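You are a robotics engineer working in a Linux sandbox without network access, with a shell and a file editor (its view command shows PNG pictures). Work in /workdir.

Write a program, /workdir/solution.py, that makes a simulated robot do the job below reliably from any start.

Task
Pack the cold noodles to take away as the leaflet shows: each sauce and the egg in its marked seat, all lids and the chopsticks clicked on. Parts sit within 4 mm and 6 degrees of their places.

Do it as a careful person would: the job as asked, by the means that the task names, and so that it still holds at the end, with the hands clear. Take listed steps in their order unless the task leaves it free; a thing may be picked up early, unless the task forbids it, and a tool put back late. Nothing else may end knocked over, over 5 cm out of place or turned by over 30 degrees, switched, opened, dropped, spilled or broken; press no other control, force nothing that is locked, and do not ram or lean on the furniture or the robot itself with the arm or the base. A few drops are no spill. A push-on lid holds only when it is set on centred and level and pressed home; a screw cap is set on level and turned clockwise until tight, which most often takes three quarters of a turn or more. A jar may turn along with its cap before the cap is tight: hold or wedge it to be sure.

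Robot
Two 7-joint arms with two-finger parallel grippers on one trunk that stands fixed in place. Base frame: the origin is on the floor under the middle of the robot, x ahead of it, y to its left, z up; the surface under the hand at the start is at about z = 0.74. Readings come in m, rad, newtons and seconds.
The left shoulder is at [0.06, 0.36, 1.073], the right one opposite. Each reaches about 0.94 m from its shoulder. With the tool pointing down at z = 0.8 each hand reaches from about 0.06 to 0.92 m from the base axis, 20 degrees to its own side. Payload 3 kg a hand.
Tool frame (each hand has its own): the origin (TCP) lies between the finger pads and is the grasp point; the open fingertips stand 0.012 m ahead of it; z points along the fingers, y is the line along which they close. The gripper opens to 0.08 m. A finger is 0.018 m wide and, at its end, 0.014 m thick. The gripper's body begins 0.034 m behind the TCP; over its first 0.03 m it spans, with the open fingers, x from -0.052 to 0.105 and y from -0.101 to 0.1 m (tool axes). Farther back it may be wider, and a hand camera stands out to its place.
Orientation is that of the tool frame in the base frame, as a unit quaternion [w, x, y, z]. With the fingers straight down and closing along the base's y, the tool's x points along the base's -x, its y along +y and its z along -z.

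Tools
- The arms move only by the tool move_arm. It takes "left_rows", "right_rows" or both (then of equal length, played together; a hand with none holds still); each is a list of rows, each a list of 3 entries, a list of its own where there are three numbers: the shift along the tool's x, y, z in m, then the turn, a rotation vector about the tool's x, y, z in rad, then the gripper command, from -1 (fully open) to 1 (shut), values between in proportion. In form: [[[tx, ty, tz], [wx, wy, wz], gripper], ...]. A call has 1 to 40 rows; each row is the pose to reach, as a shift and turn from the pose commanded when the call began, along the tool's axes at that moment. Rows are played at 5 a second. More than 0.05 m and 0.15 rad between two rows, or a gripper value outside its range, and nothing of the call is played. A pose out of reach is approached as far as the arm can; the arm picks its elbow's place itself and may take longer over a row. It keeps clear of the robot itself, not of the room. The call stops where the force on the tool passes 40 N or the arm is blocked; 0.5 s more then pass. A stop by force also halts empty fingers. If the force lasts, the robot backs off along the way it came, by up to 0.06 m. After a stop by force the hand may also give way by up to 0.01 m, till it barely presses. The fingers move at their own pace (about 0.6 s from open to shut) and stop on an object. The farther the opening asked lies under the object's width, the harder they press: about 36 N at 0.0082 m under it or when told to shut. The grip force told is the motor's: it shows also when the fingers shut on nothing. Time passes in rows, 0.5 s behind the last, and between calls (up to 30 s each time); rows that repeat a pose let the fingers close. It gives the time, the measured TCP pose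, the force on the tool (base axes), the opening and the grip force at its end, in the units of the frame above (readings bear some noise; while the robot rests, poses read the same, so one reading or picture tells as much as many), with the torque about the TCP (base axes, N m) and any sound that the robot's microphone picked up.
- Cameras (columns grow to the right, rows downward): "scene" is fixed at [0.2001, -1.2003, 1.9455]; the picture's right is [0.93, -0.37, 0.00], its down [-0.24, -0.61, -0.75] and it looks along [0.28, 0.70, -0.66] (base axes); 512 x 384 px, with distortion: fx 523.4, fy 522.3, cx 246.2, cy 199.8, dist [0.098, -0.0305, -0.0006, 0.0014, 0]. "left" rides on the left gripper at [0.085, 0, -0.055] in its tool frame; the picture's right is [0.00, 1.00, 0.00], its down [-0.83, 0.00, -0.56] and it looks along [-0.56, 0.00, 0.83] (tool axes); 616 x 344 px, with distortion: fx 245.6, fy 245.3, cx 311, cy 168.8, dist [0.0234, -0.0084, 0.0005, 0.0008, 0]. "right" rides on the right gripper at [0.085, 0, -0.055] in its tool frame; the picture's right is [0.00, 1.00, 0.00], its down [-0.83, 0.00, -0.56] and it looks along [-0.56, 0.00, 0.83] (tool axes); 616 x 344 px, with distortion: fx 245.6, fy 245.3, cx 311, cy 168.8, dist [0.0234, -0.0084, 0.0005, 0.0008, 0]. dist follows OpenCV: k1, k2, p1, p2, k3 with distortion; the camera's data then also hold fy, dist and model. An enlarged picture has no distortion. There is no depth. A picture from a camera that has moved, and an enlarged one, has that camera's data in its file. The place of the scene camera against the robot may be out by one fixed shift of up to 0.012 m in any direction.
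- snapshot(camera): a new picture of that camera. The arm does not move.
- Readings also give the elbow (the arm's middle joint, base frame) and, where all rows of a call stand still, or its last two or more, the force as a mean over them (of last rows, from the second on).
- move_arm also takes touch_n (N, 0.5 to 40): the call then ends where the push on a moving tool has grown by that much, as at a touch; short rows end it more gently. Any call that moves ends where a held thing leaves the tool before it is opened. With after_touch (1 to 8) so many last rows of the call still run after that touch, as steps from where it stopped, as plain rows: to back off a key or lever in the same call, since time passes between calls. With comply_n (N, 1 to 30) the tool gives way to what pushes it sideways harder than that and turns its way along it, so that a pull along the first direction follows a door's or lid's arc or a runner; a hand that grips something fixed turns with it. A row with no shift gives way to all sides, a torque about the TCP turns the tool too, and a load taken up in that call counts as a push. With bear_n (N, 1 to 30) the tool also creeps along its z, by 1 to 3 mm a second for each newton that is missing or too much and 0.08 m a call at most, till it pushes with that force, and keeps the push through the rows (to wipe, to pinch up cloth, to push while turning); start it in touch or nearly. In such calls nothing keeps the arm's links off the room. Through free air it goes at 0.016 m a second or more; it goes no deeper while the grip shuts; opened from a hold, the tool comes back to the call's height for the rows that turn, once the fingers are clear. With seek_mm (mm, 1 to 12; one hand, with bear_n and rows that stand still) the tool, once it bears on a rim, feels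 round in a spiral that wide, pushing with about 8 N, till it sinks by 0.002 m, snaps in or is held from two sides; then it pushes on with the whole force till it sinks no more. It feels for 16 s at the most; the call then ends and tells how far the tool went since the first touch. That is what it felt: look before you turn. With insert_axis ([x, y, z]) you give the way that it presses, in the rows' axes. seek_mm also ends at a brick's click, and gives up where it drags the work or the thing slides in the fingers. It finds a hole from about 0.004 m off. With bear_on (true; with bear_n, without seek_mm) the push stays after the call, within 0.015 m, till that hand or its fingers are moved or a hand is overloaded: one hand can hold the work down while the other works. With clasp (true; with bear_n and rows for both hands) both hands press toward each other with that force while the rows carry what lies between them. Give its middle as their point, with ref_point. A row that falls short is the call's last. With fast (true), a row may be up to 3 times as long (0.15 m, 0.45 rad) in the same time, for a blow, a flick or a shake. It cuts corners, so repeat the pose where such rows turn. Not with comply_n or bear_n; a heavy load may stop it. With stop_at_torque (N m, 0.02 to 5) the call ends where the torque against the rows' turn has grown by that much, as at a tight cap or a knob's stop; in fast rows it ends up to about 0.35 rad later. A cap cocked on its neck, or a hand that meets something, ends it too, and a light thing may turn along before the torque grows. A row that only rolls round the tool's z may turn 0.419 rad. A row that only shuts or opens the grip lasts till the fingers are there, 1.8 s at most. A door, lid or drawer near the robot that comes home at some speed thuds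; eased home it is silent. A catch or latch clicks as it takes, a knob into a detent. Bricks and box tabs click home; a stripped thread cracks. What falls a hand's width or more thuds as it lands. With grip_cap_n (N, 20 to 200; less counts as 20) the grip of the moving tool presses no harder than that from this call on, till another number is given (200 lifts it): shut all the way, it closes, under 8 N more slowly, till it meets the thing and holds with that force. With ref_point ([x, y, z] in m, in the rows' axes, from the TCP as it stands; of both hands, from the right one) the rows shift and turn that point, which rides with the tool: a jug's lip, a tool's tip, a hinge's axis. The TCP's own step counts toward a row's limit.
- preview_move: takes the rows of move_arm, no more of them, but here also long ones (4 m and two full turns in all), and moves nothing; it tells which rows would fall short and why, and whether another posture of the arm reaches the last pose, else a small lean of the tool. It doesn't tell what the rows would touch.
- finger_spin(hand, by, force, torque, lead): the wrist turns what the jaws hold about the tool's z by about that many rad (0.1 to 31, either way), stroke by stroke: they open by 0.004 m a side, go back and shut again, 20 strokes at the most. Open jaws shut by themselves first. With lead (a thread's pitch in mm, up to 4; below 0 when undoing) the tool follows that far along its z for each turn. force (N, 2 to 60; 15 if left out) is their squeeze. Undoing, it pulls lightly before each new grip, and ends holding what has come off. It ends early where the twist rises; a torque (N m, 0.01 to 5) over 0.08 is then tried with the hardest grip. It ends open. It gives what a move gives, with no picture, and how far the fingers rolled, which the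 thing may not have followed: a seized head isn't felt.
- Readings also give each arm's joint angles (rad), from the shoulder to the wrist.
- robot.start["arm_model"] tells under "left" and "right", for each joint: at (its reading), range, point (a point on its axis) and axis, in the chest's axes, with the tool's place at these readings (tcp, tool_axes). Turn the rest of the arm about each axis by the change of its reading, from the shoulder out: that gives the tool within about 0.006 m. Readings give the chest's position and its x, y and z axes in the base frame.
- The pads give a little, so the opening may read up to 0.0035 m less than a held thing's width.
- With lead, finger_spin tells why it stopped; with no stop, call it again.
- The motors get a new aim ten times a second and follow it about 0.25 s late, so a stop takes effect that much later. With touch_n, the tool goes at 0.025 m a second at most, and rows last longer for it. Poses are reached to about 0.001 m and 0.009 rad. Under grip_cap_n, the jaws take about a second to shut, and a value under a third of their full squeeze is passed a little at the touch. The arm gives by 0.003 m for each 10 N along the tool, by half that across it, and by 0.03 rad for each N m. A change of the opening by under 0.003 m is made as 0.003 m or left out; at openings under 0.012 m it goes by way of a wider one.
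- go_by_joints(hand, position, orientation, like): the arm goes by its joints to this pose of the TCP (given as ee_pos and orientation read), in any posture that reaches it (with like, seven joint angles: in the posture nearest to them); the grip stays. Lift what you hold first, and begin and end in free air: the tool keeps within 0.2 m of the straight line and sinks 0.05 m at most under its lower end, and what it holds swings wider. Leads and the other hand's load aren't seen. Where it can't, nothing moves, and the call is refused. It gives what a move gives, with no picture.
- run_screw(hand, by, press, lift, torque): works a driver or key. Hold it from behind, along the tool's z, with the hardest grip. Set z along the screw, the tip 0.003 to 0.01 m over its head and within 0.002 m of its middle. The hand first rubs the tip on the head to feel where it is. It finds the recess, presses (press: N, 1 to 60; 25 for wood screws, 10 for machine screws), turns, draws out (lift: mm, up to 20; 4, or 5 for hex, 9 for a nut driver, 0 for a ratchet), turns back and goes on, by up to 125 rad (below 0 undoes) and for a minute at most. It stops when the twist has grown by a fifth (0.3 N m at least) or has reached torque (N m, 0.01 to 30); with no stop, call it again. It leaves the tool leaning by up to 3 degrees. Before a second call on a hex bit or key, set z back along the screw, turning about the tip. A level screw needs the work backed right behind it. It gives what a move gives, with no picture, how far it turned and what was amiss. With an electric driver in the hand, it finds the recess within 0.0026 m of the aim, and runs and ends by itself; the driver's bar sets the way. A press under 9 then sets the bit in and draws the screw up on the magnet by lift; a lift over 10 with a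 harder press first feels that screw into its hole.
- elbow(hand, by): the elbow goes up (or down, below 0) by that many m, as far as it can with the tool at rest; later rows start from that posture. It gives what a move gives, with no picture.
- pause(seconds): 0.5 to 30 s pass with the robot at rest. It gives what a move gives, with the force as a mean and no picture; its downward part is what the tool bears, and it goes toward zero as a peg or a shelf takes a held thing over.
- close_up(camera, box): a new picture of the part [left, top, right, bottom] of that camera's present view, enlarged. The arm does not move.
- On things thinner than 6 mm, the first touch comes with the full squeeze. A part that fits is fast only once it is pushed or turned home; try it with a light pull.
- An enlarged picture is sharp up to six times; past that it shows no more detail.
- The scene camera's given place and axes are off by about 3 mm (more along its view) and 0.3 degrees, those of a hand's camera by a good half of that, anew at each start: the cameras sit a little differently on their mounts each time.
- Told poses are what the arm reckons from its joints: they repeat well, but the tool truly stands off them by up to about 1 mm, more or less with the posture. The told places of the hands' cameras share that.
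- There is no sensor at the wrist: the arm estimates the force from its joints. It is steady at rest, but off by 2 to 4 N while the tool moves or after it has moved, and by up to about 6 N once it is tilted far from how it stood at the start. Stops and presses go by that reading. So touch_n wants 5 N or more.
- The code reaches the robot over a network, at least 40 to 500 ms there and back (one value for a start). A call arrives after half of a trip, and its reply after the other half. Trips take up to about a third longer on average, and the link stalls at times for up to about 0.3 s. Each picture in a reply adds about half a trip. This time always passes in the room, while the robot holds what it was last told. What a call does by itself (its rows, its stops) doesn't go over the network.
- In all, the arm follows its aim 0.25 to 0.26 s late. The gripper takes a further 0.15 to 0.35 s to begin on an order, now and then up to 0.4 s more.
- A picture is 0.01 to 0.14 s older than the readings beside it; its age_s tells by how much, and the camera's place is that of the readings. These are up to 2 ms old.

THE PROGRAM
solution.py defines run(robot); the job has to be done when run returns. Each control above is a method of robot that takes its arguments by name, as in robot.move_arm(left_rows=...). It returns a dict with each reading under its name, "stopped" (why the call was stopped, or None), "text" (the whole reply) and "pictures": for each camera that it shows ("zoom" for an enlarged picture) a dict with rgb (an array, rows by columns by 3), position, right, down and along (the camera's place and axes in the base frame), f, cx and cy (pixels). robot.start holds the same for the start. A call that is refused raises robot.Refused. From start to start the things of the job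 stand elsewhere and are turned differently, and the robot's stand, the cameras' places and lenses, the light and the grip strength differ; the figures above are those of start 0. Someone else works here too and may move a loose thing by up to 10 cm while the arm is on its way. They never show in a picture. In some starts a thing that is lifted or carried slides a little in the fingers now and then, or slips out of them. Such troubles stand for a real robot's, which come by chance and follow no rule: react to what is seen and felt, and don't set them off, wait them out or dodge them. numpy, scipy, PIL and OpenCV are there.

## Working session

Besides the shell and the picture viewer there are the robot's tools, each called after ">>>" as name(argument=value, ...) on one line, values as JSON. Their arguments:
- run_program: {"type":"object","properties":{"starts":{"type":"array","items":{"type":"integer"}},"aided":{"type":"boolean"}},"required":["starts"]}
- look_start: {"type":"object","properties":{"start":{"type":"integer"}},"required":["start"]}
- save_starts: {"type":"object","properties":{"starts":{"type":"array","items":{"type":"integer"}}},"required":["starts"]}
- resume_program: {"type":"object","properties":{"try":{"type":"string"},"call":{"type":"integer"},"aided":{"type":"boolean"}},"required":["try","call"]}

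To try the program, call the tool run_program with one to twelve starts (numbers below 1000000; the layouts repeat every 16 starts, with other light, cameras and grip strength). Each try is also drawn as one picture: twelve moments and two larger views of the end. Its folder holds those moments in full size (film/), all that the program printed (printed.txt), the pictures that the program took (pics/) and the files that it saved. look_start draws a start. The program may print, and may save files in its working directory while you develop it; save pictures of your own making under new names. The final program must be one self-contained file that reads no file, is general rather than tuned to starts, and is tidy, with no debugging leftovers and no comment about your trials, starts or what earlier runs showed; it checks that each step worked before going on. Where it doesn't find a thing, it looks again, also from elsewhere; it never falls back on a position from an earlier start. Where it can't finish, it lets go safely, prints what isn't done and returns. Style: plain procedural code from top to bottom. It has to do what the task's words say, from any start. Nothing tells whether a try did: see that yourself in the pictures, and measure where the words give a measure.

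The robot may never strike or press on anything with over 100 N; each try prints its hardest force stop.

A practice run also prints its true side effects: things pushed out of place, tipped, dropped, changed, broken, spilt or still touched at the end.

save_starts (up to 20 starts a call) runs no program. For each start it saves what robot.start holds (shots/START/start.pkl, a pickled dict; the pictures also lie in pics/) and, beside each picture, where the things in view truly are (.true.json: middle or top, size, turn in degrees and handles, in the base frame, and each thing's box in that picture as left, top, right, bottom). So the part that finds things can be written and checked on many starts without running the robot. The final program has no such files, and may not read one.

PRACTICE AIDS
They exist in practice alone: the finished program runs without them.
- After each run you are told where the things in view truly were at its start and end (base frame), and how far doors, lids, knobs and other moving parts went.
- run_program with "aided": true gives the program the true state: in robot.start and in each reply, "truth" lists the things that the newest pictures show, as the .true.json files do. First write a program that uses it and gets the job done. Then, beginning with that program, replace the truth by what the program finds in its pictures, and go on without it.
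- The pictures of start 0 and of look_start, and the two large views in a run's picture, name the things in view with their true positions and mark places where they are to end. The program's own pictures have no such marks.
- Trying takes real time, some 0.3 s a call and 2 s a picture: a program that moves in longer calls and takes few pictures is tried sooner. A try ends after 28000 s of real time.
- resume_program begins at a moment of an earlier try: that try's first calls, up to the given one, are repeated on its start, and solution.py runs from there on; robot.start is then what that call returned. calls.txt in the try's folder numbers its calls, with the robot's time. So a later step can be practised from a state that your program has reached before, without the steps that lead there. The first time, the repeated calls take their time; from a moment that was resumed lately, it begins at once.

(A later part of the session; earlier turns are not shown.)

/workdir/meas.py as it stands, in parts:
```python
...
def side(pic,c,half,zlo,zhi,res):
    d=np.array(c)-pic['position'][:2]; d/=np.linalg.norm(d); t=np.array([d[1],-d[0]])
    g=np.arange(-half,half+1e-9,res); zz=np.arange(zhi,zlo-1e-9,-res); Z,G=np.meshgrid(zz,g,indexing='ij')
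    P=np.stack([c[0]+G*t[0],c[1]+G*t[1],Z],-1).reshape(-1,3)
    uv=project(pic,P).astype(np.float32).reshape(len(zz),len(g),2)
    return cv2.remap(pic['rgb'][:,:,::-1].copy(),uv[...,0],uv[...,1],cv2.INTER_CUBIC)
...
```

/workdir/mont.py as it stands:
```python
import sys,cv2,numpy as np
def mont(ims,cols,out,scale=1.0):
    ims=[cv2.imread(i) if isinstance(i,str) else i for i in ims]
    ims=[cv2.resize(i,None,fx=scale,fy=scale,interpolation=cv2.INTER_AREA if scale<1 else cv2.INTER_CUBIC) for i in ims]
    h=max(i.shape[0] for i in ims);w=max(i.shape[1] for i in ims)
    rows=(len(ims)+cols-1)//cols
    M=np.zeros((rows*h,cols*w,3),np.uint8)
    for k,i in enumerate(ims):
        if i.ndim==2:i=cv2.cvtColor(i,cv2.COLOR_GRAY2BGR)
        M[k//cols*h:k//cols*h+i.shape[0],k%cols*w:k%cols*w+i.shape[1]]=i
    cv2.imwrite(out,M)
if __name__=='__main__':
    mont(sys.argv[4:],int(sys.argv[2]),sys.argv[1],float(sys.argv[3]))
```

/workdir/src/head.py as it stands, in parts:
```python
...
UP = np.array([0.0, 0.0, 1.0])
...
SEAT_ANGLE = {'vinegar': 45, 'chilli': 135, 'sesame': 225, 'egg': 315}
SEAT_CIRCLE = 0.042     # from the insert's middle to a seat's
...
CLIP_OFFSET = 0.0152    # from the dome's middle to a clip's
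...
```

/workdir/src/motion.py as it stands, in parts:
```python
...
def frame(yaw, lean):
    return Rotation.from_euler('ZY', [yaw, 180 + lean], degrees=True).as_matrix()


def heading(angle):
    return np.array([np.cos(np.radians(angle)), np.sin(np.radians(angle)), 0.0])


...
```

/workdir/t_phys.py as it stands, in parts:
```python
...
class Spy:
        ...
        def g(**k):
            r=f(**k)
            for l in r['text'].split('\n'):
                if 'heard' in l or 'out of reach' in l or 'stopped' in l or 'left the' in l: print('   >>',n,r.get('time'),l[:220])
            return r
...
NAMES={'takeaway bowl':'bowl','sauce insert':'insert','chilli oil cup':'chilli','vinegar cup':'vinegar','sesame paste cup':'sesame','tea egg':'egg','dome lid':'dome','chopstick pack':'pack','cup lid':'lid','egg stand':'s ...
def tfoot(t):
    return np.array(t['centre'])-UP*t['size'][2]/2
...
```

```bash
cd /workdir && cat > src/see.py <<'E'

# ---------------------------------------------------------------- measuring parts in pictures
# An outline is a part's sharp edges as rows of: point (3), level outward normal (3), and whether
# the inside is brighter (1), darker (-1) or either (0).

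def circle(radius, height, sign, middle=(0, 0, 0)):
    normals = np.array([heading(a) for a in np.linspace(0, 360, int(24 + 900 * radius), endpoint=False)])
    return np.c_[middle + radius * normals + height * UP, normals, np.full(len(normals), sign)]


def oblong(length, width, height, sign, middle=(0, 0, 0)):
    rows = []
    for angle, out, across in ((0, length, width), (90, width, length), (180, length, width), (270, width, length)):
        for t in np.linspace(-1, 1, int(4 + 250 * across)) * (across / 2 - 0.0015):
            rows.append((*(middle + out / 2 * heading(angle) + t * heading(angle + 90) + height * UP),
                         *heading(angle), sign))
    return np.array(rows)


OUTLINES = {
    'bowl': np.vstack([circle(0.076, 0.062, 1), circle(0.074, 0.062, -1)]),
    'insert': np.vstack([circle(0.072, 0.004, 1)]
                        + [circle(radius, 0.016, sign, SEAT_CIRCLE * heading(angle))
                           for angle in SEAT_ANGLE.values() for radius, sign in ((0.0255, 1), (0.0225, -1))]),
    'cup': circle(0.0216, 0.024, 0),
    'lid': circle(0.0255, 0.0085, 0),
    'stand': np.vstack([circle(0.030, 0.004, 1), circle(0.025, 0.015, 1)]),
    'dome': np.vstack([circle(0.0805, 0.004, 0), circle(0.073, 0.058, 0)]
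                      + [oblong(0.032, 0.008, 0.070, 1, (0, side * CLIP_OFFSET, 0)) for side in (-1, 1)]),
    'pack': oblong(0.19, 0.02, 0.01, 0),
}


def project(view, points):
    """The pixels at which a picture shows points of the base frame."""
    d = points - view['position']
    depth = np.maximum(d @ view['along'], 0.005)
    x, y = d @ view['right'] / depth, d @ view['down'] / depth
    k1, k2, p1, p2, k3 = view['dist']
    r2 = np.minimum(x * x + y * y, 2.5)
    scale = 1 + r2 * (k1 + r2 * (k2 + r2 * k3))
    return np.stack([view['f'] * (x * scale + 2 * p1 * x * y + p2 * (r2 + 2 * x * x)) + view['cx'],
                     view['fy'] * (y * scale + 2 * p2 * x * y + p1 * (r2 + 2 * y * y)) + view['cy']], axis=-1)


def sample(image, pixels):
    return cv2.remap(image, pixels.astype(np.float32), None, cv2.INTER_LINEAR)


def hide(view, mask, points):
    """Clears the part of a mask that the points' hull covers."""
    hull = cv2.convexHull(np.clip(project(view, points), -2000, 2000).round().astype(np.int32))
    cv2.fillConvexPoly(mask, hull, 0)
    cv2.polylines(mask, [hull], True, 0, 5)


def prepare(view, p, axes, opening):
    """Adds a smoothed picture, its grain and the mask of what the fingers leave free."""
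    view['image'] = cv2.GaussianBlur(view['rgb'].astype(np.float32), (0, 0), 0.8)
    view['grain'] = float(np.median(np.linalg.norm(np.diff(view['image'], axis=1), axis=2)))
    view['free'] = np.zeros(view['rgb'].shape[:2], np.float32)
    view['free'][3:-3, 3:-3] = 1
    for side in (-1, 1):
        finger = [(x, side * (opening / 2 + y), z) for x in (-0.01, 0.01)
                  for y, z in ((-0.001, 0.013), (0.015, 0.013), (-0.001, -0.012), (0.018, -0.008))]
        shank = [(x, side * (opening / 2 + y), z) for x in (-0.011, 0.011)
                 for y, z in ((0.002, -0.008), (0.018, -0.008), (0.034, -0.03), (0.034, -0.045), (0.002, -0.045))]
        hide(view, view['free'], p + np.array(finger) @ axes.T)
        hide(view, view['free'], p + np.array(shank) @ axes.T)
    return view


def turned(pose):
    """A measured pose is the foot's place, the tilt as a level rotation vector, and the yaw (both in degrees)."""
    return (Rotation.from_rotvec([*pose[3:5], 0], degrees=True) * Rotation.from_euler('z', pose[5], degrees=True))


def egg_outline(eye):
    """The egg's rim as seen from a point in its own frame: a blunt and a pointed half of an ellipsoid."""
    rows = []
    for half, side in ((0.0235, -1), (0.0305, 1)):
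        radii = np.array([0.0205, 0.0205, half])
        sight = (eye - 0.0235 * UP) / radii
        first = np.cross(sight, [1.0, 0.1, 0.01])
        second = np.cross(sight, first)
        for angle in range(0, 360, 7):
            way = heading(angle)[:2] @ [first / np.linalg.norm(first), second / np.linalg.norm(second)]
            unit = sight / (sight @ sight) + np.sqrt(1 - 1 / (sight @ sight)) * way
            if unit[2] * side > 0:
                rows.append((*(unit * radii + 0.0235 * UP), *(unit / radii / np.linalg.norm(unit / radii)), 0))
    return np.array(rows)


def fit(view, kind, pose, slack, free=None, reach=(4, 3, 2, 1.5, 1.5)):
    """Moves a part's outline onto the picture's edges, held near the given pose by its six slacks.
    Returns the pose and the share of the outline that then lies on an edge."""
    free = view['free'] if free is None else free
    start, pose, slack = np.array(pose, float), np.array(pose, float), np.array(slack, float)
    for window in reach:
        turn = turned(pose)
        outline = egg_outline(turn.inv().apply(view['position'] - pose[:3])) if kind == 'egg' else OUTLINES[kind]
        points, outward = pose[:3] + turn.apply(outline[:, :3]), turn.apply(outline[:, 3:6])
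        pixels = project(view, points)
        course = np.cross(outward, points - view['position'] if kind == 'egg' else turn.apply(UP))
        normals = (project(view, points + 1e-4 * course) - pixels)[:, ::-1] * [1, -1]
        normals *= np.sign((normals * (project(view, points + 1e-4 * outward) - pixels)).sum(axis=1))[:, None]
        normals /= np.linalg.norm(normals, axis=1)[:, None] + 1e-12

        steps = np.arange(-window - 1, window + 1.1, 0.5)
        probes = pixels[:, None] + steps[:, None] * normals[:, None]
        seen = sample(free, pixels[:, None])[:, 0] > 0.99
        profile = sample(view['image'], probes)
        fall = profile[:, :-2] - profile[:, 2:]
        signed = outline[:, 6:] * (fall @ [0.3, 0.6, 0.75])
        strength = np.where(outline[:, 6:] == 0, np.linalg.norm(fall, axis=2), signed) / view['grain']
        before, here, after = strength[:, :-2], strength[:, 1:-1], strength[:, 2:]
        merit = np.sqrt(np.maximum(here, 0)) * np.exp(-0.5 * (steps[2:-2] / window) ** 2)
        merit *= (here >= before) & (here > after) & (here > 2.5)
        best = np.arange(len(points)), merit.argmax(axis=1)
        before, here, after = before[best], here[best], after[best]
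        offset = steps[2:-2][best[1]] + 0.25 * (after - before) / np.maximum(2 * here - before - after, 1e-6)
        trust = seen * (merit[best] > 0) * np.clip(here / 8, 0, 1)

        slopes = []
        for nudge in np.diag(slack) * 0.01:
            moved = project(view, (pose + nudge)[:3] + turned(pose + nudge).apply(outline[:, :3]))
            slopes.append(((moved - pixels) * normals).sum(axis=1) / 0.01)
        slopes, drift = np.array(slopes).T, (pose - start) / np.maximum(slack, 1e-9)
        step = np.zeros(6)
        for spread in (window / 2, window / 3, window / 4):
            weight = 0.3 * trust / (1 + ((offset - slopes @ step) / spread) ** 2) ** 2
            step = np.linalg.solve(slopes.T @ (weight[:, None] * slopes) + np.eye(6),
                                   slopes.T @ (weight * offset) - drift)
        pose += step * slack
    on_edge = (trust > 0.4) & (np.abs(offset - slopes @ step) < 0.8)
    return pose, on_edge.sum() / max(seen.sum(), 0.5 * len(seen))


def search(view, outline, middle, span, yaws, free=None, count=1):
    """Slides a level outline over the view from above, up to span (x, y) from the middle.
    Returns the best places as (score, pose)."""
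    free = view['free'] if free is None else free
    cell = np.clip((view['position'][2] - middle[2]) / 200, 0.0008, 0.002)
    border = int(np.hypot(outline[:, 0], outline[:, 1]).max() / cell) + 2
    half = (np.array(span) / cell).astype(int)
    xs, ys = (middle[k] + cell * np.arange(-half[k] - border, half[k] + border + 1) for k in (0, 1))
    score, seen = np.zeros((2, len(yaws), 2 * half[0] + 1, 2 * half[1] + 1), np.float32)
    for height in np.unique(outline[:, 2]):
        pixels = project(view, np.stack(np.meshgrid(xs, ys, [middle[2] + height], indexing='ij'), axis=-1)[:, :, 0])
        plan, shown = sample(view['image'], pixels), cv2.erode(sample(free, pixels), np.ones((3, 3)))
        gx, gy = (cv2.Sobel(plan, cv2.CV_32F, *order) / (8 * view['grain']) for order in ((0, 1), (1, 0)))
        xx, xy, yy = (cv2.GaussianBlur(g.sum(axis=2), (0, 0), 0.7) for g in (gx * gx, gx * gy, gy * gy))
        cosine, sine = shown * (xx - yy) / (xx + yy + 6), shown * 2 * xy / (xx + yy + 6)
        for k, yaw in enumerate(yaws):
            for row in outline[outline[:, 2] == height][::2]:
                i, j = border + np.round((row[0] * heading(yaw) + row[1] * heading(yaw + 90))[:2] / cell).astype(int)
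                part = np.s_[i:i + score.shape[1], j:j + score.shape[2]]
                twice = 2 * (np.radians(yaw) + np.arctan2(row[4], row[3]))
                score[k] += np.float32(np.cos(twice)) * cosine[part] + np.float32(np.sin(twice)) * sine[part]
                seen[k] += shown[part]
    score /= np.maximum(seen, 0.3 * len(outline))
    found, top = [], score.max(axis=0)
    for _ in range(count):
        i, j = np.unravel_index(top.argmax(), top.shape)
        found.append((top[i, j], np.array([xs[i + border], ys[j + border], middle[2], 0, 0,
                                           yaws[score[:, i, j].argmax()]])))
        cv2.circle(top, (int(j), int(i)), int(0.015 / cell), -1, -1)
    return found
E
cat > data.py <<'E'
import pickle,glob,os,numpy as np,cv2
exec(''.join(open('src/%s.py'%n).read() for n in ('head','motion','plan','see')))
exec(open('t_phys.py').read())
from mont import mont
def load(f):
    d=pickle.load(open(f,'rb')); d['file']=f; d['run']=f.split('/')[1]
    d['view']=prepare(dict(d['pic']),*d['tool'],d['width']); return d
def files(tag,runs='runs/0[12][2459]_*'):
    return sorted(f for f in glob.glob(runs+'/*_'+tag+'.pkl') if f.split('/')[1][:3] in('014','015','022') or runs!='runs/0[12][2459]_*')
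def things(d,name):
    return [t for t in d['truth'] if NAMES.get(t['name'])==name]
def tpose(t): return np.array([*tfoot(t),0,0,t['yaw']])
def nearest(d,name):
    c=things(d,name.split()[0].rstrip('123')); 
    return min(c,key=lambda t:np.linalg.norm(tfoot(t)-d['tool'][0])) if c else None
def draw(d,items,centre=None,rad=0.05,size=300,mask=False):
    v=d['view']; im=v['rgb'][:,:,::-1].copy()
    if mask: im[v['free']<.5]//=2
    if centre is None: x0,y0,k,W,H=0,0,1.0,616,344
    else:
        c=project(v,np.array(centre)); r=v['f']*rad/((centre-v['position'])@v['along']); k=size/2/r; x0,y0=c-r; W=H=size
    im=cv2.warpAffine(im,np.array([[k,0,-x0*k],[0,k,-y0*k]]),(W,H),flags=cv2.INTER_CUBIC)
    im=np.clip(im*(110/max(40,im.mean())),0,255).astype(np.uint8)
    for kind,pose,col in items:
        T=turned(pose); o=egg_outline(T.inv().apply(v['position']-pose[:3])) if kind=='egg' else OUTLINES[kind]
        for p in (project(v,pose[:3]+T.apply(o[:,:3]))-[x0,y0])*k: cv2.circle(im,(int(round(p[0]*4)),int(round(p[1]*4))),3,col,-1,cv2.LINE_AA,2)
    cv2.putText(im,d['run'][9:]+' '+d['tag'],(2,12),0,0.4,(0,255,255),1)
    return im
E
cat > e1.py <<'E'
from data import *
ims=[]
for tag,name,rad in (('hover_lid1','lid',.034),('held_lid2','lid',.034),('put_lid3','lid',.034),('hover_dome','dome',.1),('held_dome','dome',.1)):
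    for f in files(tag)[1:14:2][:6]:
        d=load(f); t=nearest(d,name); ims.append(draw(d,[],np.array(t['centre']),rad))
mont(ims,6,'v/a.png')
E
python3 e1.py
```

```text
(no output)
```

View /workdir/v/a.png

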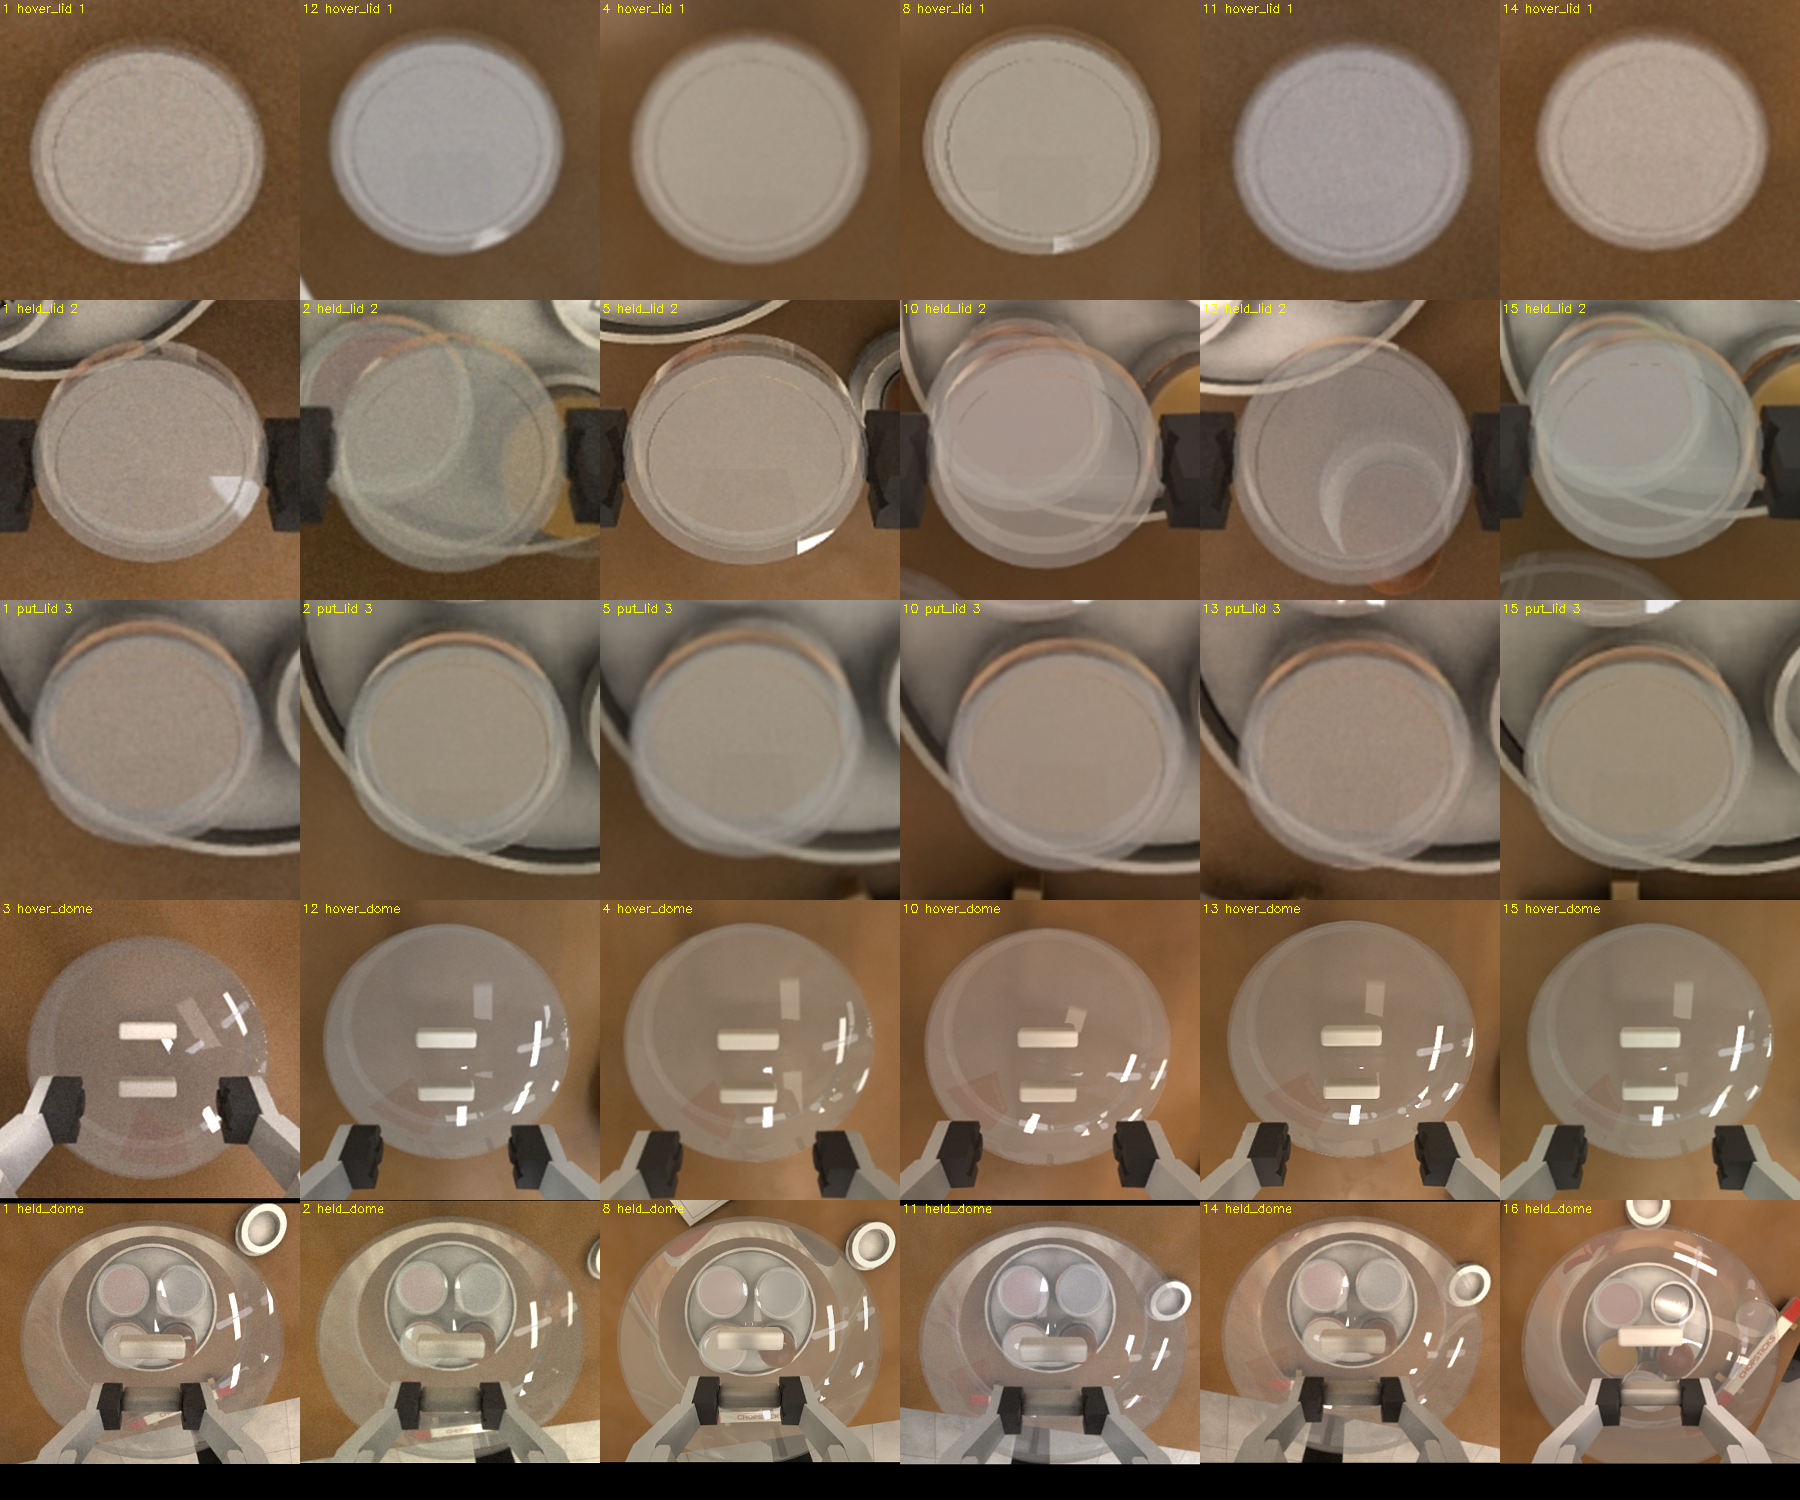

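```bash
cd /workdir && cat > e2.py <<'E'
from data import *
# residuals of fits against truth, in the hand's level axes (back, side, up)
def resid(tag,name,kind,slack=(.004,.004,.003,1e-3,1e-3,3),show=False):
    E=[];ims=[]
    for f in files(tag):
        d=load(f); t=nearest(d,name)
        if t is None or d['run']=='022_start16' and int(f.split('/')[2][:3])>28: continue
        p0=tpose(t); sl=list(slack)
        if kind not in('insert','dome','pack'): sl[5]=1e-3
        p,q=fit(d['view'],kind,p0,sl,reach=(6,4,3,2,1.5))
        y=d['arm']['yaw']; e=(p-p0)
        E.append([e[:3]@heading(y)*1000,e[:3]@heading(y+90)*1000,e[2]*1000,np.hypot(*e[3:5]),e[5],q])
        if show: ims.append(draw(d,[(kind,p,(0,255,0))],np.array(t['centre']),show))
    E=np.array(E); print('%-14s %-8s n=%d mean'%(tag,name,len(E)),E.mean(0).round(2),'sd',E.std(0).round(2),'qmin %.2f'%E[:,5].min())
    return ims
if __name__=='__main__':
    np.set_printoptions(suppress=True,linewidth=200)
    for tag,name,kind in (('hover_insert','insert','insert'),('held_insert','insert','insert'),('held_insert','bowl','bowl'),('put_insert','insert','insert'),('put_insert','bowl','bowl'),
      ('hover_chilli','chilli','cup'),('hover_vinegar','vinegar','cup'),('hover_sesame','sesame','cup'),('held_chilli','chilli','cup'),('held_vinegar','vinegar','cup'),('held_sesame','sesame','cup'),
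      ('held_lid1','chilli','cup'),('held_lid2','vinegar','cup'),('held_lid3','sesame','cup'),('hover_lid*','lid','lid'),('held_lid*','lid','lid'),('hover_egg','egg','egg'),('held_egg','egg','egg'),('put_egg','egg','egg'),
      ('hover_dome','dome','dome'),('held_dome','dome','dome'),('held_dome','bowl','bowl'),('hover_pack','pack','pack'),('held_pack','pack','pack')):
        resid(tag,name,kind)
E
time python3 e2.py
```

```text
hover_insert   insert   n=21 mean [-0.21 -0.15 -1.26  0.    0.    0.67] sd [1.18 0.99 1.97 0.   0.29 0.1 ] qmin 0.23
held_insert    insert   n=17 mean [-0.24 -0.07 -0.69  0.   -0.1   0.56] sd [0.88 0.82 2.13 0.   0.24 0.03] qmin 0.51
held_insert    bowl     n=17 mean [-0.08  0.02 -0.43  0.   -0.    0.21] sd [0.65 0.55 1.45 0.   0.   0.04] qmin 0.13
put_insert     insert   n=17 mean [-0.41 -0.04 -1.38  0.   -0.04  0.7 ] sd [0.86 0.74 2.16 0.   0.21 0.01] qmin 0.67
put_insert     bowl     n=17 mean [-0.49 -0.04 -0.95  0.   -0.    0.51] sd [0.75 0.71 1.87 0.   0.   0.03] qmin 0.46
hover_chilli   chilli   n=19 mean [-0.23 -0.12  0.69  0.    0.    0.79] sd [1.   1.17 0.84 0.   0.   0.12] qmin 0.53
hover_vinegar  vinegar  n=17 mean [-0.21 -0.03  0.34  0.    0.    0.73] sd [1.16 1.44 1.01 0.   0.   0.15] qmin 0.33
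hover_sesame   sesame   n=20 mean [0.1  0.24 0.68 0.   0.   0.86] sd [1.76 1.34 1.44 0.   0.   0.14] qmin 0.33
held_chilli    chilli   n=17 mean [0.38 0.09 0.16 0.   0.   0.69] sd [0.78 0.66 1.23 0.   0.   0.15] qmin 0.34
held_vinegar   vinegar  n=17 mean [ 0.24 -0.06  0.17  0.    0.    0.68] sd [0.59 0.89 1.25 0.   0.   0.24] qmin 0.22
held_sesame    sesame   n=18 mean [ 0.58 -0.13 -0.17  0.   -0.    0.62] sd [0.85 0.96 1.15 0.   0.   0.22] qmin 0.13
held_lid1      chilli   n=17 mean [-0.8  -0.14 -0.14  0.   -0.    0.94] sd [0.93 0.87 2.01 0.   0.   0.08] qmin 0.63
held_lid2      vinegar  n=17 mean [ 0.08 -0.2   0.11  0.    0.    0.89] sd [1.28 1.24 1.78 0.   0.   0.11] qmin 0.63
held_lid3      sesame   n=16 mean [-0.3   0.19  1.61  0.    0.    0.7 ] sd [1.26 0.91 1.23 0.   0.   0.19] qmin 0.23
hover_lid*     lid      n=51 mean [-0.23  0.    0.11  0.    0.    0.84] sd [1.08 1.05 1.6  0.   0.   0.1 ] qmin 0.50
held_lid*      lid      n=50 mean [-0.19 -0.14 -0.26  0.   -0.    0.69] sd [0.87 0.75 1.35 0.   0.   0.21] qmin 0.15
hover_egg      egg      n=18 mean [-0.98  0.23 -0.22  0.   -0.    0.73] sd [1.53 0.97 1.42 0.   0.   0.16] qmin 0.42
held_egg       egg      n=18 mean [ 0.26  0.14 -0.15  0.    0.    0.6 ] sd [1.05 1.14 1.04 0.   0.   0.25] qmin 0.15
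put_egg        egg      n=16 mean [-0.68  0.18 -0.35  0.    0.    0.7 ] sd [1.34 1.08 1.29 0.   0.   0.19] qmin 0.25
hover_dome     dome     n=16 mean [-0.03 -0.47 -2.37  0.    0.07  0.43] sd [1.06 0.99 1.36 0.   0.23 0.09] qmin 0.28
held_dome      dome     n=15 mean [-0.18 -0.04 -1.2   0.   -0.28  0.28] sd [0.77 0.68 1.09 0.   0.68 0.1 ] qmin 0.13
held_dome      bowl     n=15 mean [-0.54 -0.34 -0.74  0.   -0.    0.52] sd [1.14 1.1  1.69 0.   0.   0.04] qmin 0.47
hover_pack     pack     n=10 mean [-0.24 -0.38 -1.07  0.    0.07  0.95] sd [0.86 0.91 1.   0.   0.3  0.04] qmin 0.88
held_pack      pack     n=10 mean [ 0.09 -0.26 -1.4   0.   -0.04  0.51] sd [1.42 0.77 0.84 0.   0.36 0.15] qmin 0.35
real	0m7.538s
user	0m6.924s
sys	0m0.564s
```

```bash
cd /workdir && cat > e3.py <<'E'
from data import *
def rzmap(tags,name,kind,rs,zs,mid=None,side=0):
    M=np.zeros((len(zs),len(rs)));N=0;A=M.copy()
    for tag in tags:
      for f in files(tag):
        d=load(f); t=nearest(d,name); v=d['view']
        if t is None or d['run']=='022_start16': continue
        p,q=fit(v,kind,tpose(t),(.004,.004,.003,1e-3,1e-3,3 if kind in('insert','dome') else 1e-3),reach=(6,4,3,2,1.5))
        for m in (mid or [np.zeros(3)]):
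            c=p[:3]+turned(p).apply(m)
            n=np.array([heading(a) for a in range(0,360,6)])
            if side: n=n[side*np.einsum('ij,ij->i',n,v['position']-c-n*rs.mean())>0.01]
            if len(n)<5: continue
            P=c+rs[None,:,None,None]*n[None,None]+zs[:,None,None,None]*UP
            def S(P,im): 
                u=project(v,P); s=sample(im,u.reshape(-1,u.shape[2],2)); return s.reshape(*u.shape[:3],*s.shape[2:])
            fall=S(P-0.0003*n,v['image'])-S(P+0.0003*n,v['image']); w=S(P,v['free'])
            M+=(np.tanh(fall@[.3,.6,.75]/v['grain']/10)*w).sum(2); A+=(np.tanh(np.linalg.norm(fall,axis=-1)/v['grain']/10)*w).sum(2); N=N+w.sum(2)
    M/=N+1e-9;A/=N+1e-9
    im=np.stack([np.clip(-M,0,1),A*.5,np.clip(M,0,1)],-1)[::-1]; k=10
    im=cv2.resize((im*255).astype(np.uint8),(440,300),interpolation=cv2.INTER_LINEAR)
    for r in np.arange(np.ceil(rs[0]*500)*2,rs[-1]*1000,2):
        x=int((r/1000-rs[0]+(rs[1]-rs[0])/2)/(rs[-1]-rs[0]+rs[1]-rs[0])*440); cv2.line(im,(x,290),(x,300),(255,255,255)); cv2.putText(im,'%d'%r,(x-8,287),0,.35,(255,255,255))
    for z in np.arange(np.ceil(zs[0]*200)*5,zs[-1]*1000,5):
        y=300-int((z/1000-zs[0]+(zs[1]-zs[0])/2)/(zs[-1]-zs[0]+zs[1]-zs[0])*300); cv2.line(im,(0,y),(8,y),(255,255,255)); cv2.putText(im,'%d'%z,(9,y+3),0,.35,(255,255,255))
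    cv2.putText(im,'%s %s %d'%(tags[0],name,side),(40,12),0,.45,(0,255,255))
    pk=[(round(rs[j]*1000,1),round(zs[i]*1000,1),round(M[i,j],2)) for i in range(len(zs)) for j in range(len(rs)) if abs(M[i,j])>.3 and abs(M[i,j])==abs(M[max(0,i-8):i+9,max(0,j-4):j+5]).max()]
    print(tags[0],name,side,[tuple(map(float,p)) for p in pk])
    return im
R=lambda a,b:np.arange(a,b,.2)/1000; Z=lambda a,b:np.arange(a,b,.5)/1000
seats=[SEAT_CIRCLE*heading(a) for a in SEAT_ANGLE.values()]
ims=[rzmap(['put_insert','held_chilli','held_vinegar','hover_egg'],'bowl','bowl',R(68,80),Z(48,68)),
rzmap(['held_insert','held_dome'],'bowl','bowl',R(68,80),Z(48,68)),
rzmap(['put_insert','hover_insert','held_chilli'],'insert','insert',R(16,29),Z(0,20),seats),
rzmap(['hover_insert','held_insert'],'insert','insert',R(66,78),Z(-5,12)),
rzmap(['hover_lid*','held_lid*'],'lid','lid',R(18,30),Z(-4,14),side=1),
rzmap(['hover_lid*','held_lid*'],'lid','lid',R(18,30),Z(-4,14),side=-1),
rzmap(['hover_chilli','held_chilli','held_sesame','held_lid1'],'chilli','cup',R(16,28),Z(14,34)),
rzmap(['held_egg','put_egg','hover_egg','survey1'],'stand','stand',R(12,34),Z(-3,20)),
rzmap(['hover_dome','near_dome','held_dome','survey1'],'dome','dome',R(66,86),Z(42,66),side=1),
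rzmap(['hover_dome','near_dome','held_dome','survey1'],'dome','dome',R(66,86),Z(42,66),side=-1),
rzmap(['hover_dome','survey0','survey1'],'dome','dome',R(70,86),Z(-5,18),side=1),
rzmap(['hover_dome','survey0','survey1'],'dome','dome',R(70,86),Z(-5,18),side=-1)]
mont(ims,4,'v/a.png')
E
time python3 e3.py
```

```text
put_insert bowl 0 [(72.0, 56.0, 0.6), (73.4, 62.0, -0.92), (76.4, 62.0, 0.95)]
held_insert bowl 0 [(71.8, 54.5, 0.39), (73.4, 62.0, -0.61), (76.0, 62.5, 0.66)]
put_insert insert 0 [(24.4, 1.5, -0.35), (22.2, 16.0, -0.91), (25.2, 16.0, 0.9)]
hover_insert insert 0 [(72.2, 4.5, 0.73)]
hover_lid* lid 1 [(26.0, -2.0, 0.59), (24.4, 5.5, 0.82)]
hover_lid* lid -1 [(25.8, 8.0, 0.87), (20.0, 8.5, 0.41)]
hover_chilli chilli 0 [(21.2, 25.0, -0.6), (23.6, 29.5, 0.45)]
held_egg stand 0 [(30.6, 5.5, 0.59), (19.4, 14.5, -0.62), (27.2, 15.0, 0.64)]
hover_dome dome 1 [(72.6, 56.5, 0.63)]
hover_dome dome -1 [(73.2, 55.5, 0.53)]
hover_dome dome 1 []
hover_dome dome -1 []
real	0m43.307s
user	0m39.127s
sys	0m6.579s
```

View /workdir/v/a.png

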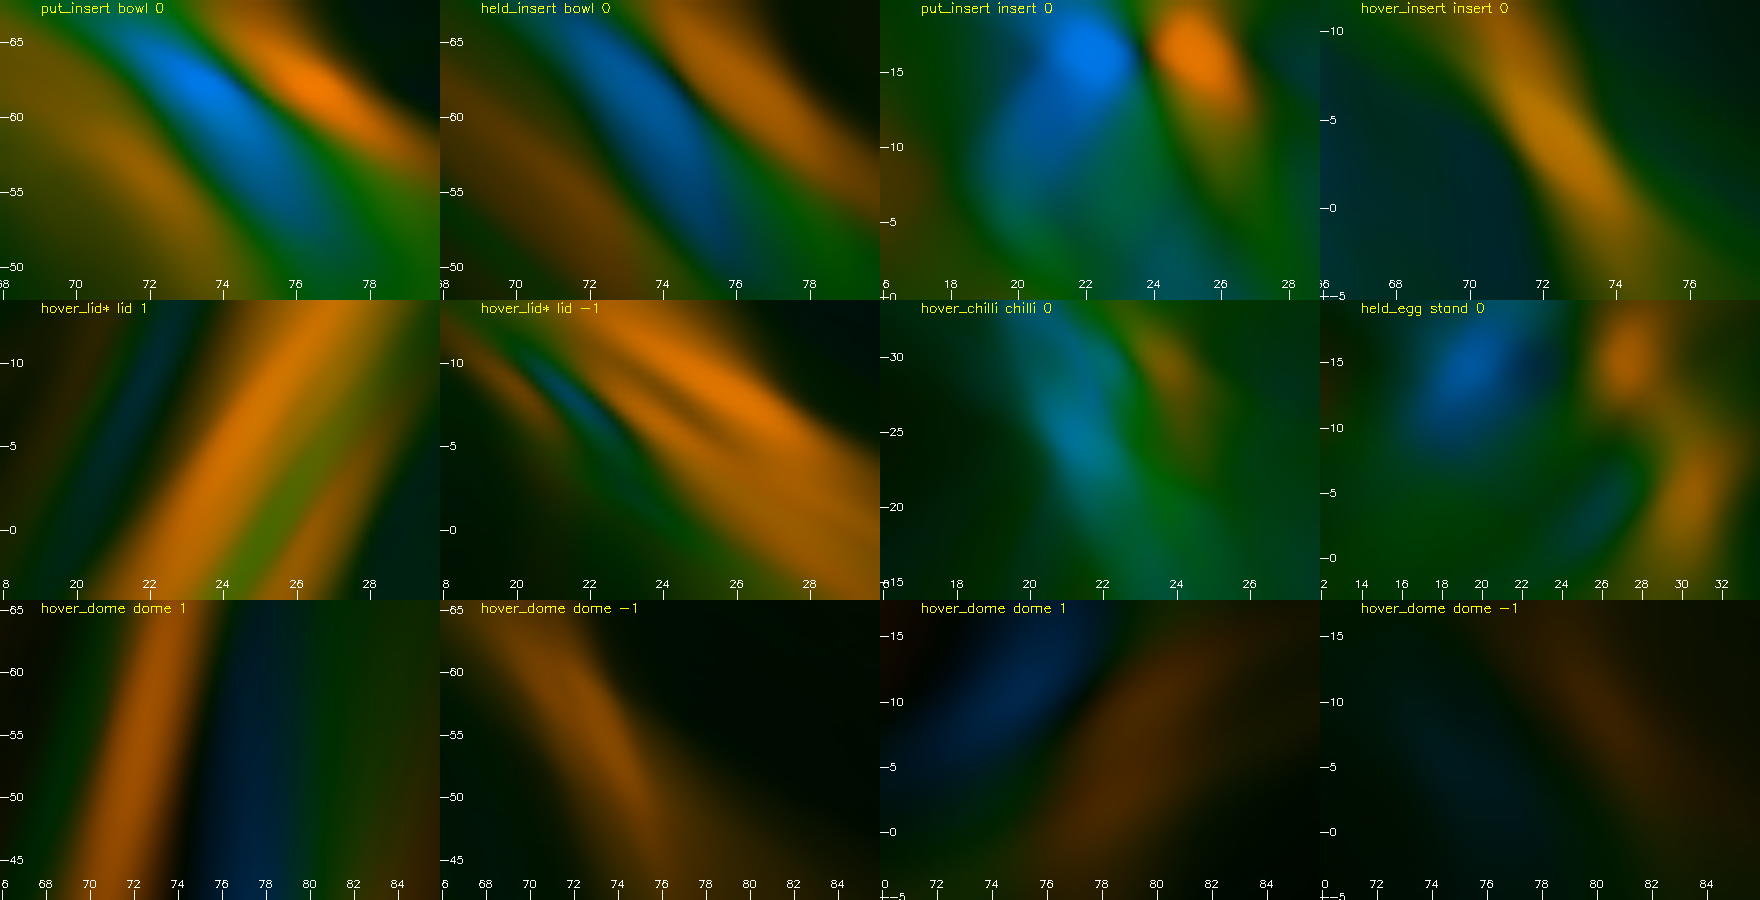

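```bash
cd /workdir && python3 - <<'E'
s=open('src/see.py').read()
s=s.replace("""# An outline is a part's sharp edges as rows of: point (3), level outward normal (3), and whether
# the inside is brighter (1), darker (-1) or either (0).

def circle(radius, height, sign, middle=(0, 0, 0)):""","""# An outline is a part's sharp edges as rows of: point (3); outward normal (3); whether the inside is
# brighter (1), darker (-1) or either (0); and whether it shows on the near side (1), the far (-1) or both (0).

def circle(radius, height, sign, side=0, middle=(0, 0, 0)):""")
s=s.replace("normals, np.full(len(normals), sign)]","normals, np.tile([sign, side], (len(normals), 1))]")
s=s.replace("*heading(angle), sign))","*heading(angle), sign, 0))")
s=s.replace("np.linalg.norm(unit / radii)), 0))","np.linalg.norm(unit / radii)), 0, 0))")
a=s.index("OUTLINES = {"); b=s.index("def project")
s=s[:a]+"""OUTLINES = {
    'bowl': np.vstack([circle(0.076, 0.062, 1), circle(0.073, 0.062, -1)]),
    'insert': np.vstack([circle(0.072, 0.004, 1)]
                        + [circle(radius, 0.016, sign, 0, SEAT_CIRCLE * heading(angle))
                           for angle in SEAT_ANGLE.values() for radius, sign in ((0.025, 1), (0.022, -1))]),
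    'cup': np.vstack([circle(0.0215, 0.024, 0), circle(0.0235, 0.030, 0, -1)]),
    'lid': np.vstack([circle(0.0243, 0.008, 0), circle(0.026, 0.008, 0, -1), circle(0.026, 0, 0, 1)]),
    'stand': np.vstack([circle(0.030, 0.004, 1), circle(0.027, 0.015, 1), circle(0.020, 0.015, -1)]),
    'dome': np.vstack([circle(0.073, 0.056, 0), circle(0.079, 0.002, 0, 1)]
                      + [oblong(0.032, 0.008, 0.070, 1, (0, side * CLIP_OFFSET, 0)) for side in (-1, 1)]),
    'pack': oblong(0.19, 0.02, 0.01, 0),
}


"""+s[b:]
s=s.replace("""        seen = sample(free, pixels[:, None])[:, 0] > 0.99
""","""        facing = ((view['position'] - points) * outward).sum(axis=1)
        seen = (sample(free, pixels[:, None])[:, 0] > 0.99) & (facing * outline[:, 7] >= 0)
""")
s=s.replace("outline[:, 6:] * (fall","outline[:, 6:7] * (fall").replace("outline[:, 6:] == 0","outline[:, 6:7] == 0")
s=s.replace("max(seen.sum(), 0.5 * len(seen))","max(seen.sum(), 0.4 * len(seen))")
s=s.replace("""    cell = np.clip(""","""    outline = outline[outline[:, 7] == 0]
    cell = np.clip(""")
open('src/see.py','w').write(s)
E
python3 e2.py; cat > e1.py <<'E'
from data import *
import sys
ims=[]
for tag,name,kind,rad in (('held_sesame','sesame','cup',.034),('held_vinegar','vinegar','cup',.034),('held_lid*','lid','lid',.034),('held_egg','egg','egg',.034),('put_egg','egg','egg',.034)):
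    R=[]
    for f in files(tag):
        d=load(f); t=nearest(d,name)
        if t is None or t['tilt']>10 or d['run']=='022_start16': continue
        p,q=fit(d['view'],kind,tpose(t),(.004,.004,.003,1e-3,1e-3,1e-3),reach=(6,4,3,2,1.5))
        R.append((q,draw(d,[(kind,p,(0,255,0))],np.array(t['centre']),rad)))
    R.sort(key=lambda r:r[0]); ims+=[r[1] for r in R[:6]]; print(tag,np.round([r[0] for r in R[:6]],2))
mont(ims,6,'v/a.png')
E
python3 e1.py
```

```text
hover_insert   insert   n=21 mean [-0.72 -0.17 -0.53  0.   -0.01  0.91] sd [1.08 0.96 1.96 0.   0.33 0.18] qmin 0.09
held_insert    insert   n=17 mean [-0.77 -0.05 -0.51  0.   -0.1   0.86] sd [0.88 0.87 2.22 0.   0.24 0.03] qmin 0.78
held_insert    bowl     n=17 mean [-0.67 -0.07 -0.19  0.   -0.    0.41] sd [0.92 0.67 1.95 0.   0.   0.08] qmin 0.22
put_insert     insert   n=17 mean [-0.87 -0.02 -0.57  0.   -0.08  0.94] sd [0.86 0.74 2.19 0.   0.23 0.01] qmin 0.92
put_insert     bowl     n=17 mean [-0.84 -0.11 -0.5   0.   -0.    0.98] sd [0.94 0.92 2.19 0.   0.   0.01] qmin 0.97
hover_chilli   chilli   n=19 mean [-0.31 -0.24  0.4   0.    0.    0.84] sd [0.98 1.04 1.13 0.   0.   0.13] qmin 0.45
hover_vinegar  vinegar  n=17 mean [-0.29 -0.14 -0.01  0.   -0.    0.77] sd [1.16 1.25 1.19 0.   0.   0.17] qmin 0.34
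hover_sesame   sesame   n=20 mean [0.02 0.3  0.5  0.   0.   0.86] sd [1.58 1.29 1.63 0.   0.   0.19] qmin 0.24
held_chilli    chilli   n=17 mean [ 0.28  0.01 -0.12  0.   -0.    0.59] sd [0.72 0.59 1.02 0.   0.   0.22] qmin 0.24
held_vinegar   vinegar  n=17 mean [ 0.14  0.07  0.02  0.   -0.    0.58] sd [0.56 0.87 1.09 0.   0.   0.24] qmin 0.22
held_sesame    sesame   n=18 mean [ 0.68 -0.15 -0.19  0.   -0.    0.6 ] sd [0.9  0.84 1.06 0.   0.   0.24] qmin 0.20
held_lid1      chilli   n=17 mean [-0.25 -0.19 -1.01  0.   -0.    0.54] sd [0.67 0.68 1.04 0.   0.   0.15] qmin 0.33
held_lid2      vinegar  n=17 mean [ 0.1  -0.17 -0.41  0.   -0.    0.54] sd [0.87 0.61 1.38 0.   0.   0.16] qmin 0.31
held_lid3      sesame   n=16 mean [0.08 0.13 0.27 0.   0.   0.44] sd [0.57 0.71 1.2  0.   0.   0.09] qmin 0.31
hover_lid*     lid      n=51 mean [-0.27  0.    0.34  0.    0.    0.52] sd [1.02 0.82 1.12 0.   0.   0.13] qmin 0.27
held_lid*      lid      n=50 mean [-0.65 -0.09  0.47  0.    0.    0.54] sd [1.12 0.67 1.37 0.   0.   0.15] qmin 0.23
hover_egg      egg      n=18 mean [-0.98  0.23 -0.22  0.   -0.    0.73] sd [1.53 0.97 1.42 0.   0.   0.16] qmin 0.42
held_egg       egg      n=18 mean [ 0.26  0.14 -0.15  0.    0.    0.62] sd [1.05 1.14 1.04 0.   0.   0.25] qmin 0.15
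put_egg        egg      n=16 mean [-0.68  0.18 -0.35  0.    0.    0.7 ] sd [1.34 1.08 1.29 0.   0.   0.19] qmin 0.25
hover_dome     dome     n=16 mean [-0.18 -0.45 -2.12  0.   -0.1   0.66] sd [1.15 1.03 1.74 0.   0.21 0.06] qmin 0.53
held_dome      dome     n=15 mean [-0.22 -0.34 -1.01  0.    0.12  0.43] sd [0.78 0.66 1.31 0.   0.48 0.18] qmin 0.14
held_dome      bowl     n=15 mean [-0.69 -0.36 -0.64  0.   -0.    0.91] sd [1.23 1.11 1.95 0.   0.   0.05] qmin 0.77
hover_pack     pack     n=10 mean [-0.24 -0.38 -1.07  0.    0.07  0.95] sd [0.86 0.91 1.   0.   0.3  0.04] qmin 0.88
held_pack      pack     n=10 mean [ 0.09 -0.26 -1.4   0.   -0.04  0.61] sd [1.42 0.77 0.84 0.   0.36 0.15] qmin 0.42
held_sesame [0.2  0.2  0.22 0.36 0.37 0.42]
held_vinegar [0.22 0.25 0.26 0.27 0.38 0.41]
held_lid* [0.23 0.25 0.26 0.31 0.33 0.33]
held_egg [0.15 0.21 0.5  0.53 0.67 0.71]
put_egg [0.42 0.48 0.51 0.69 0.71 0.73]
```

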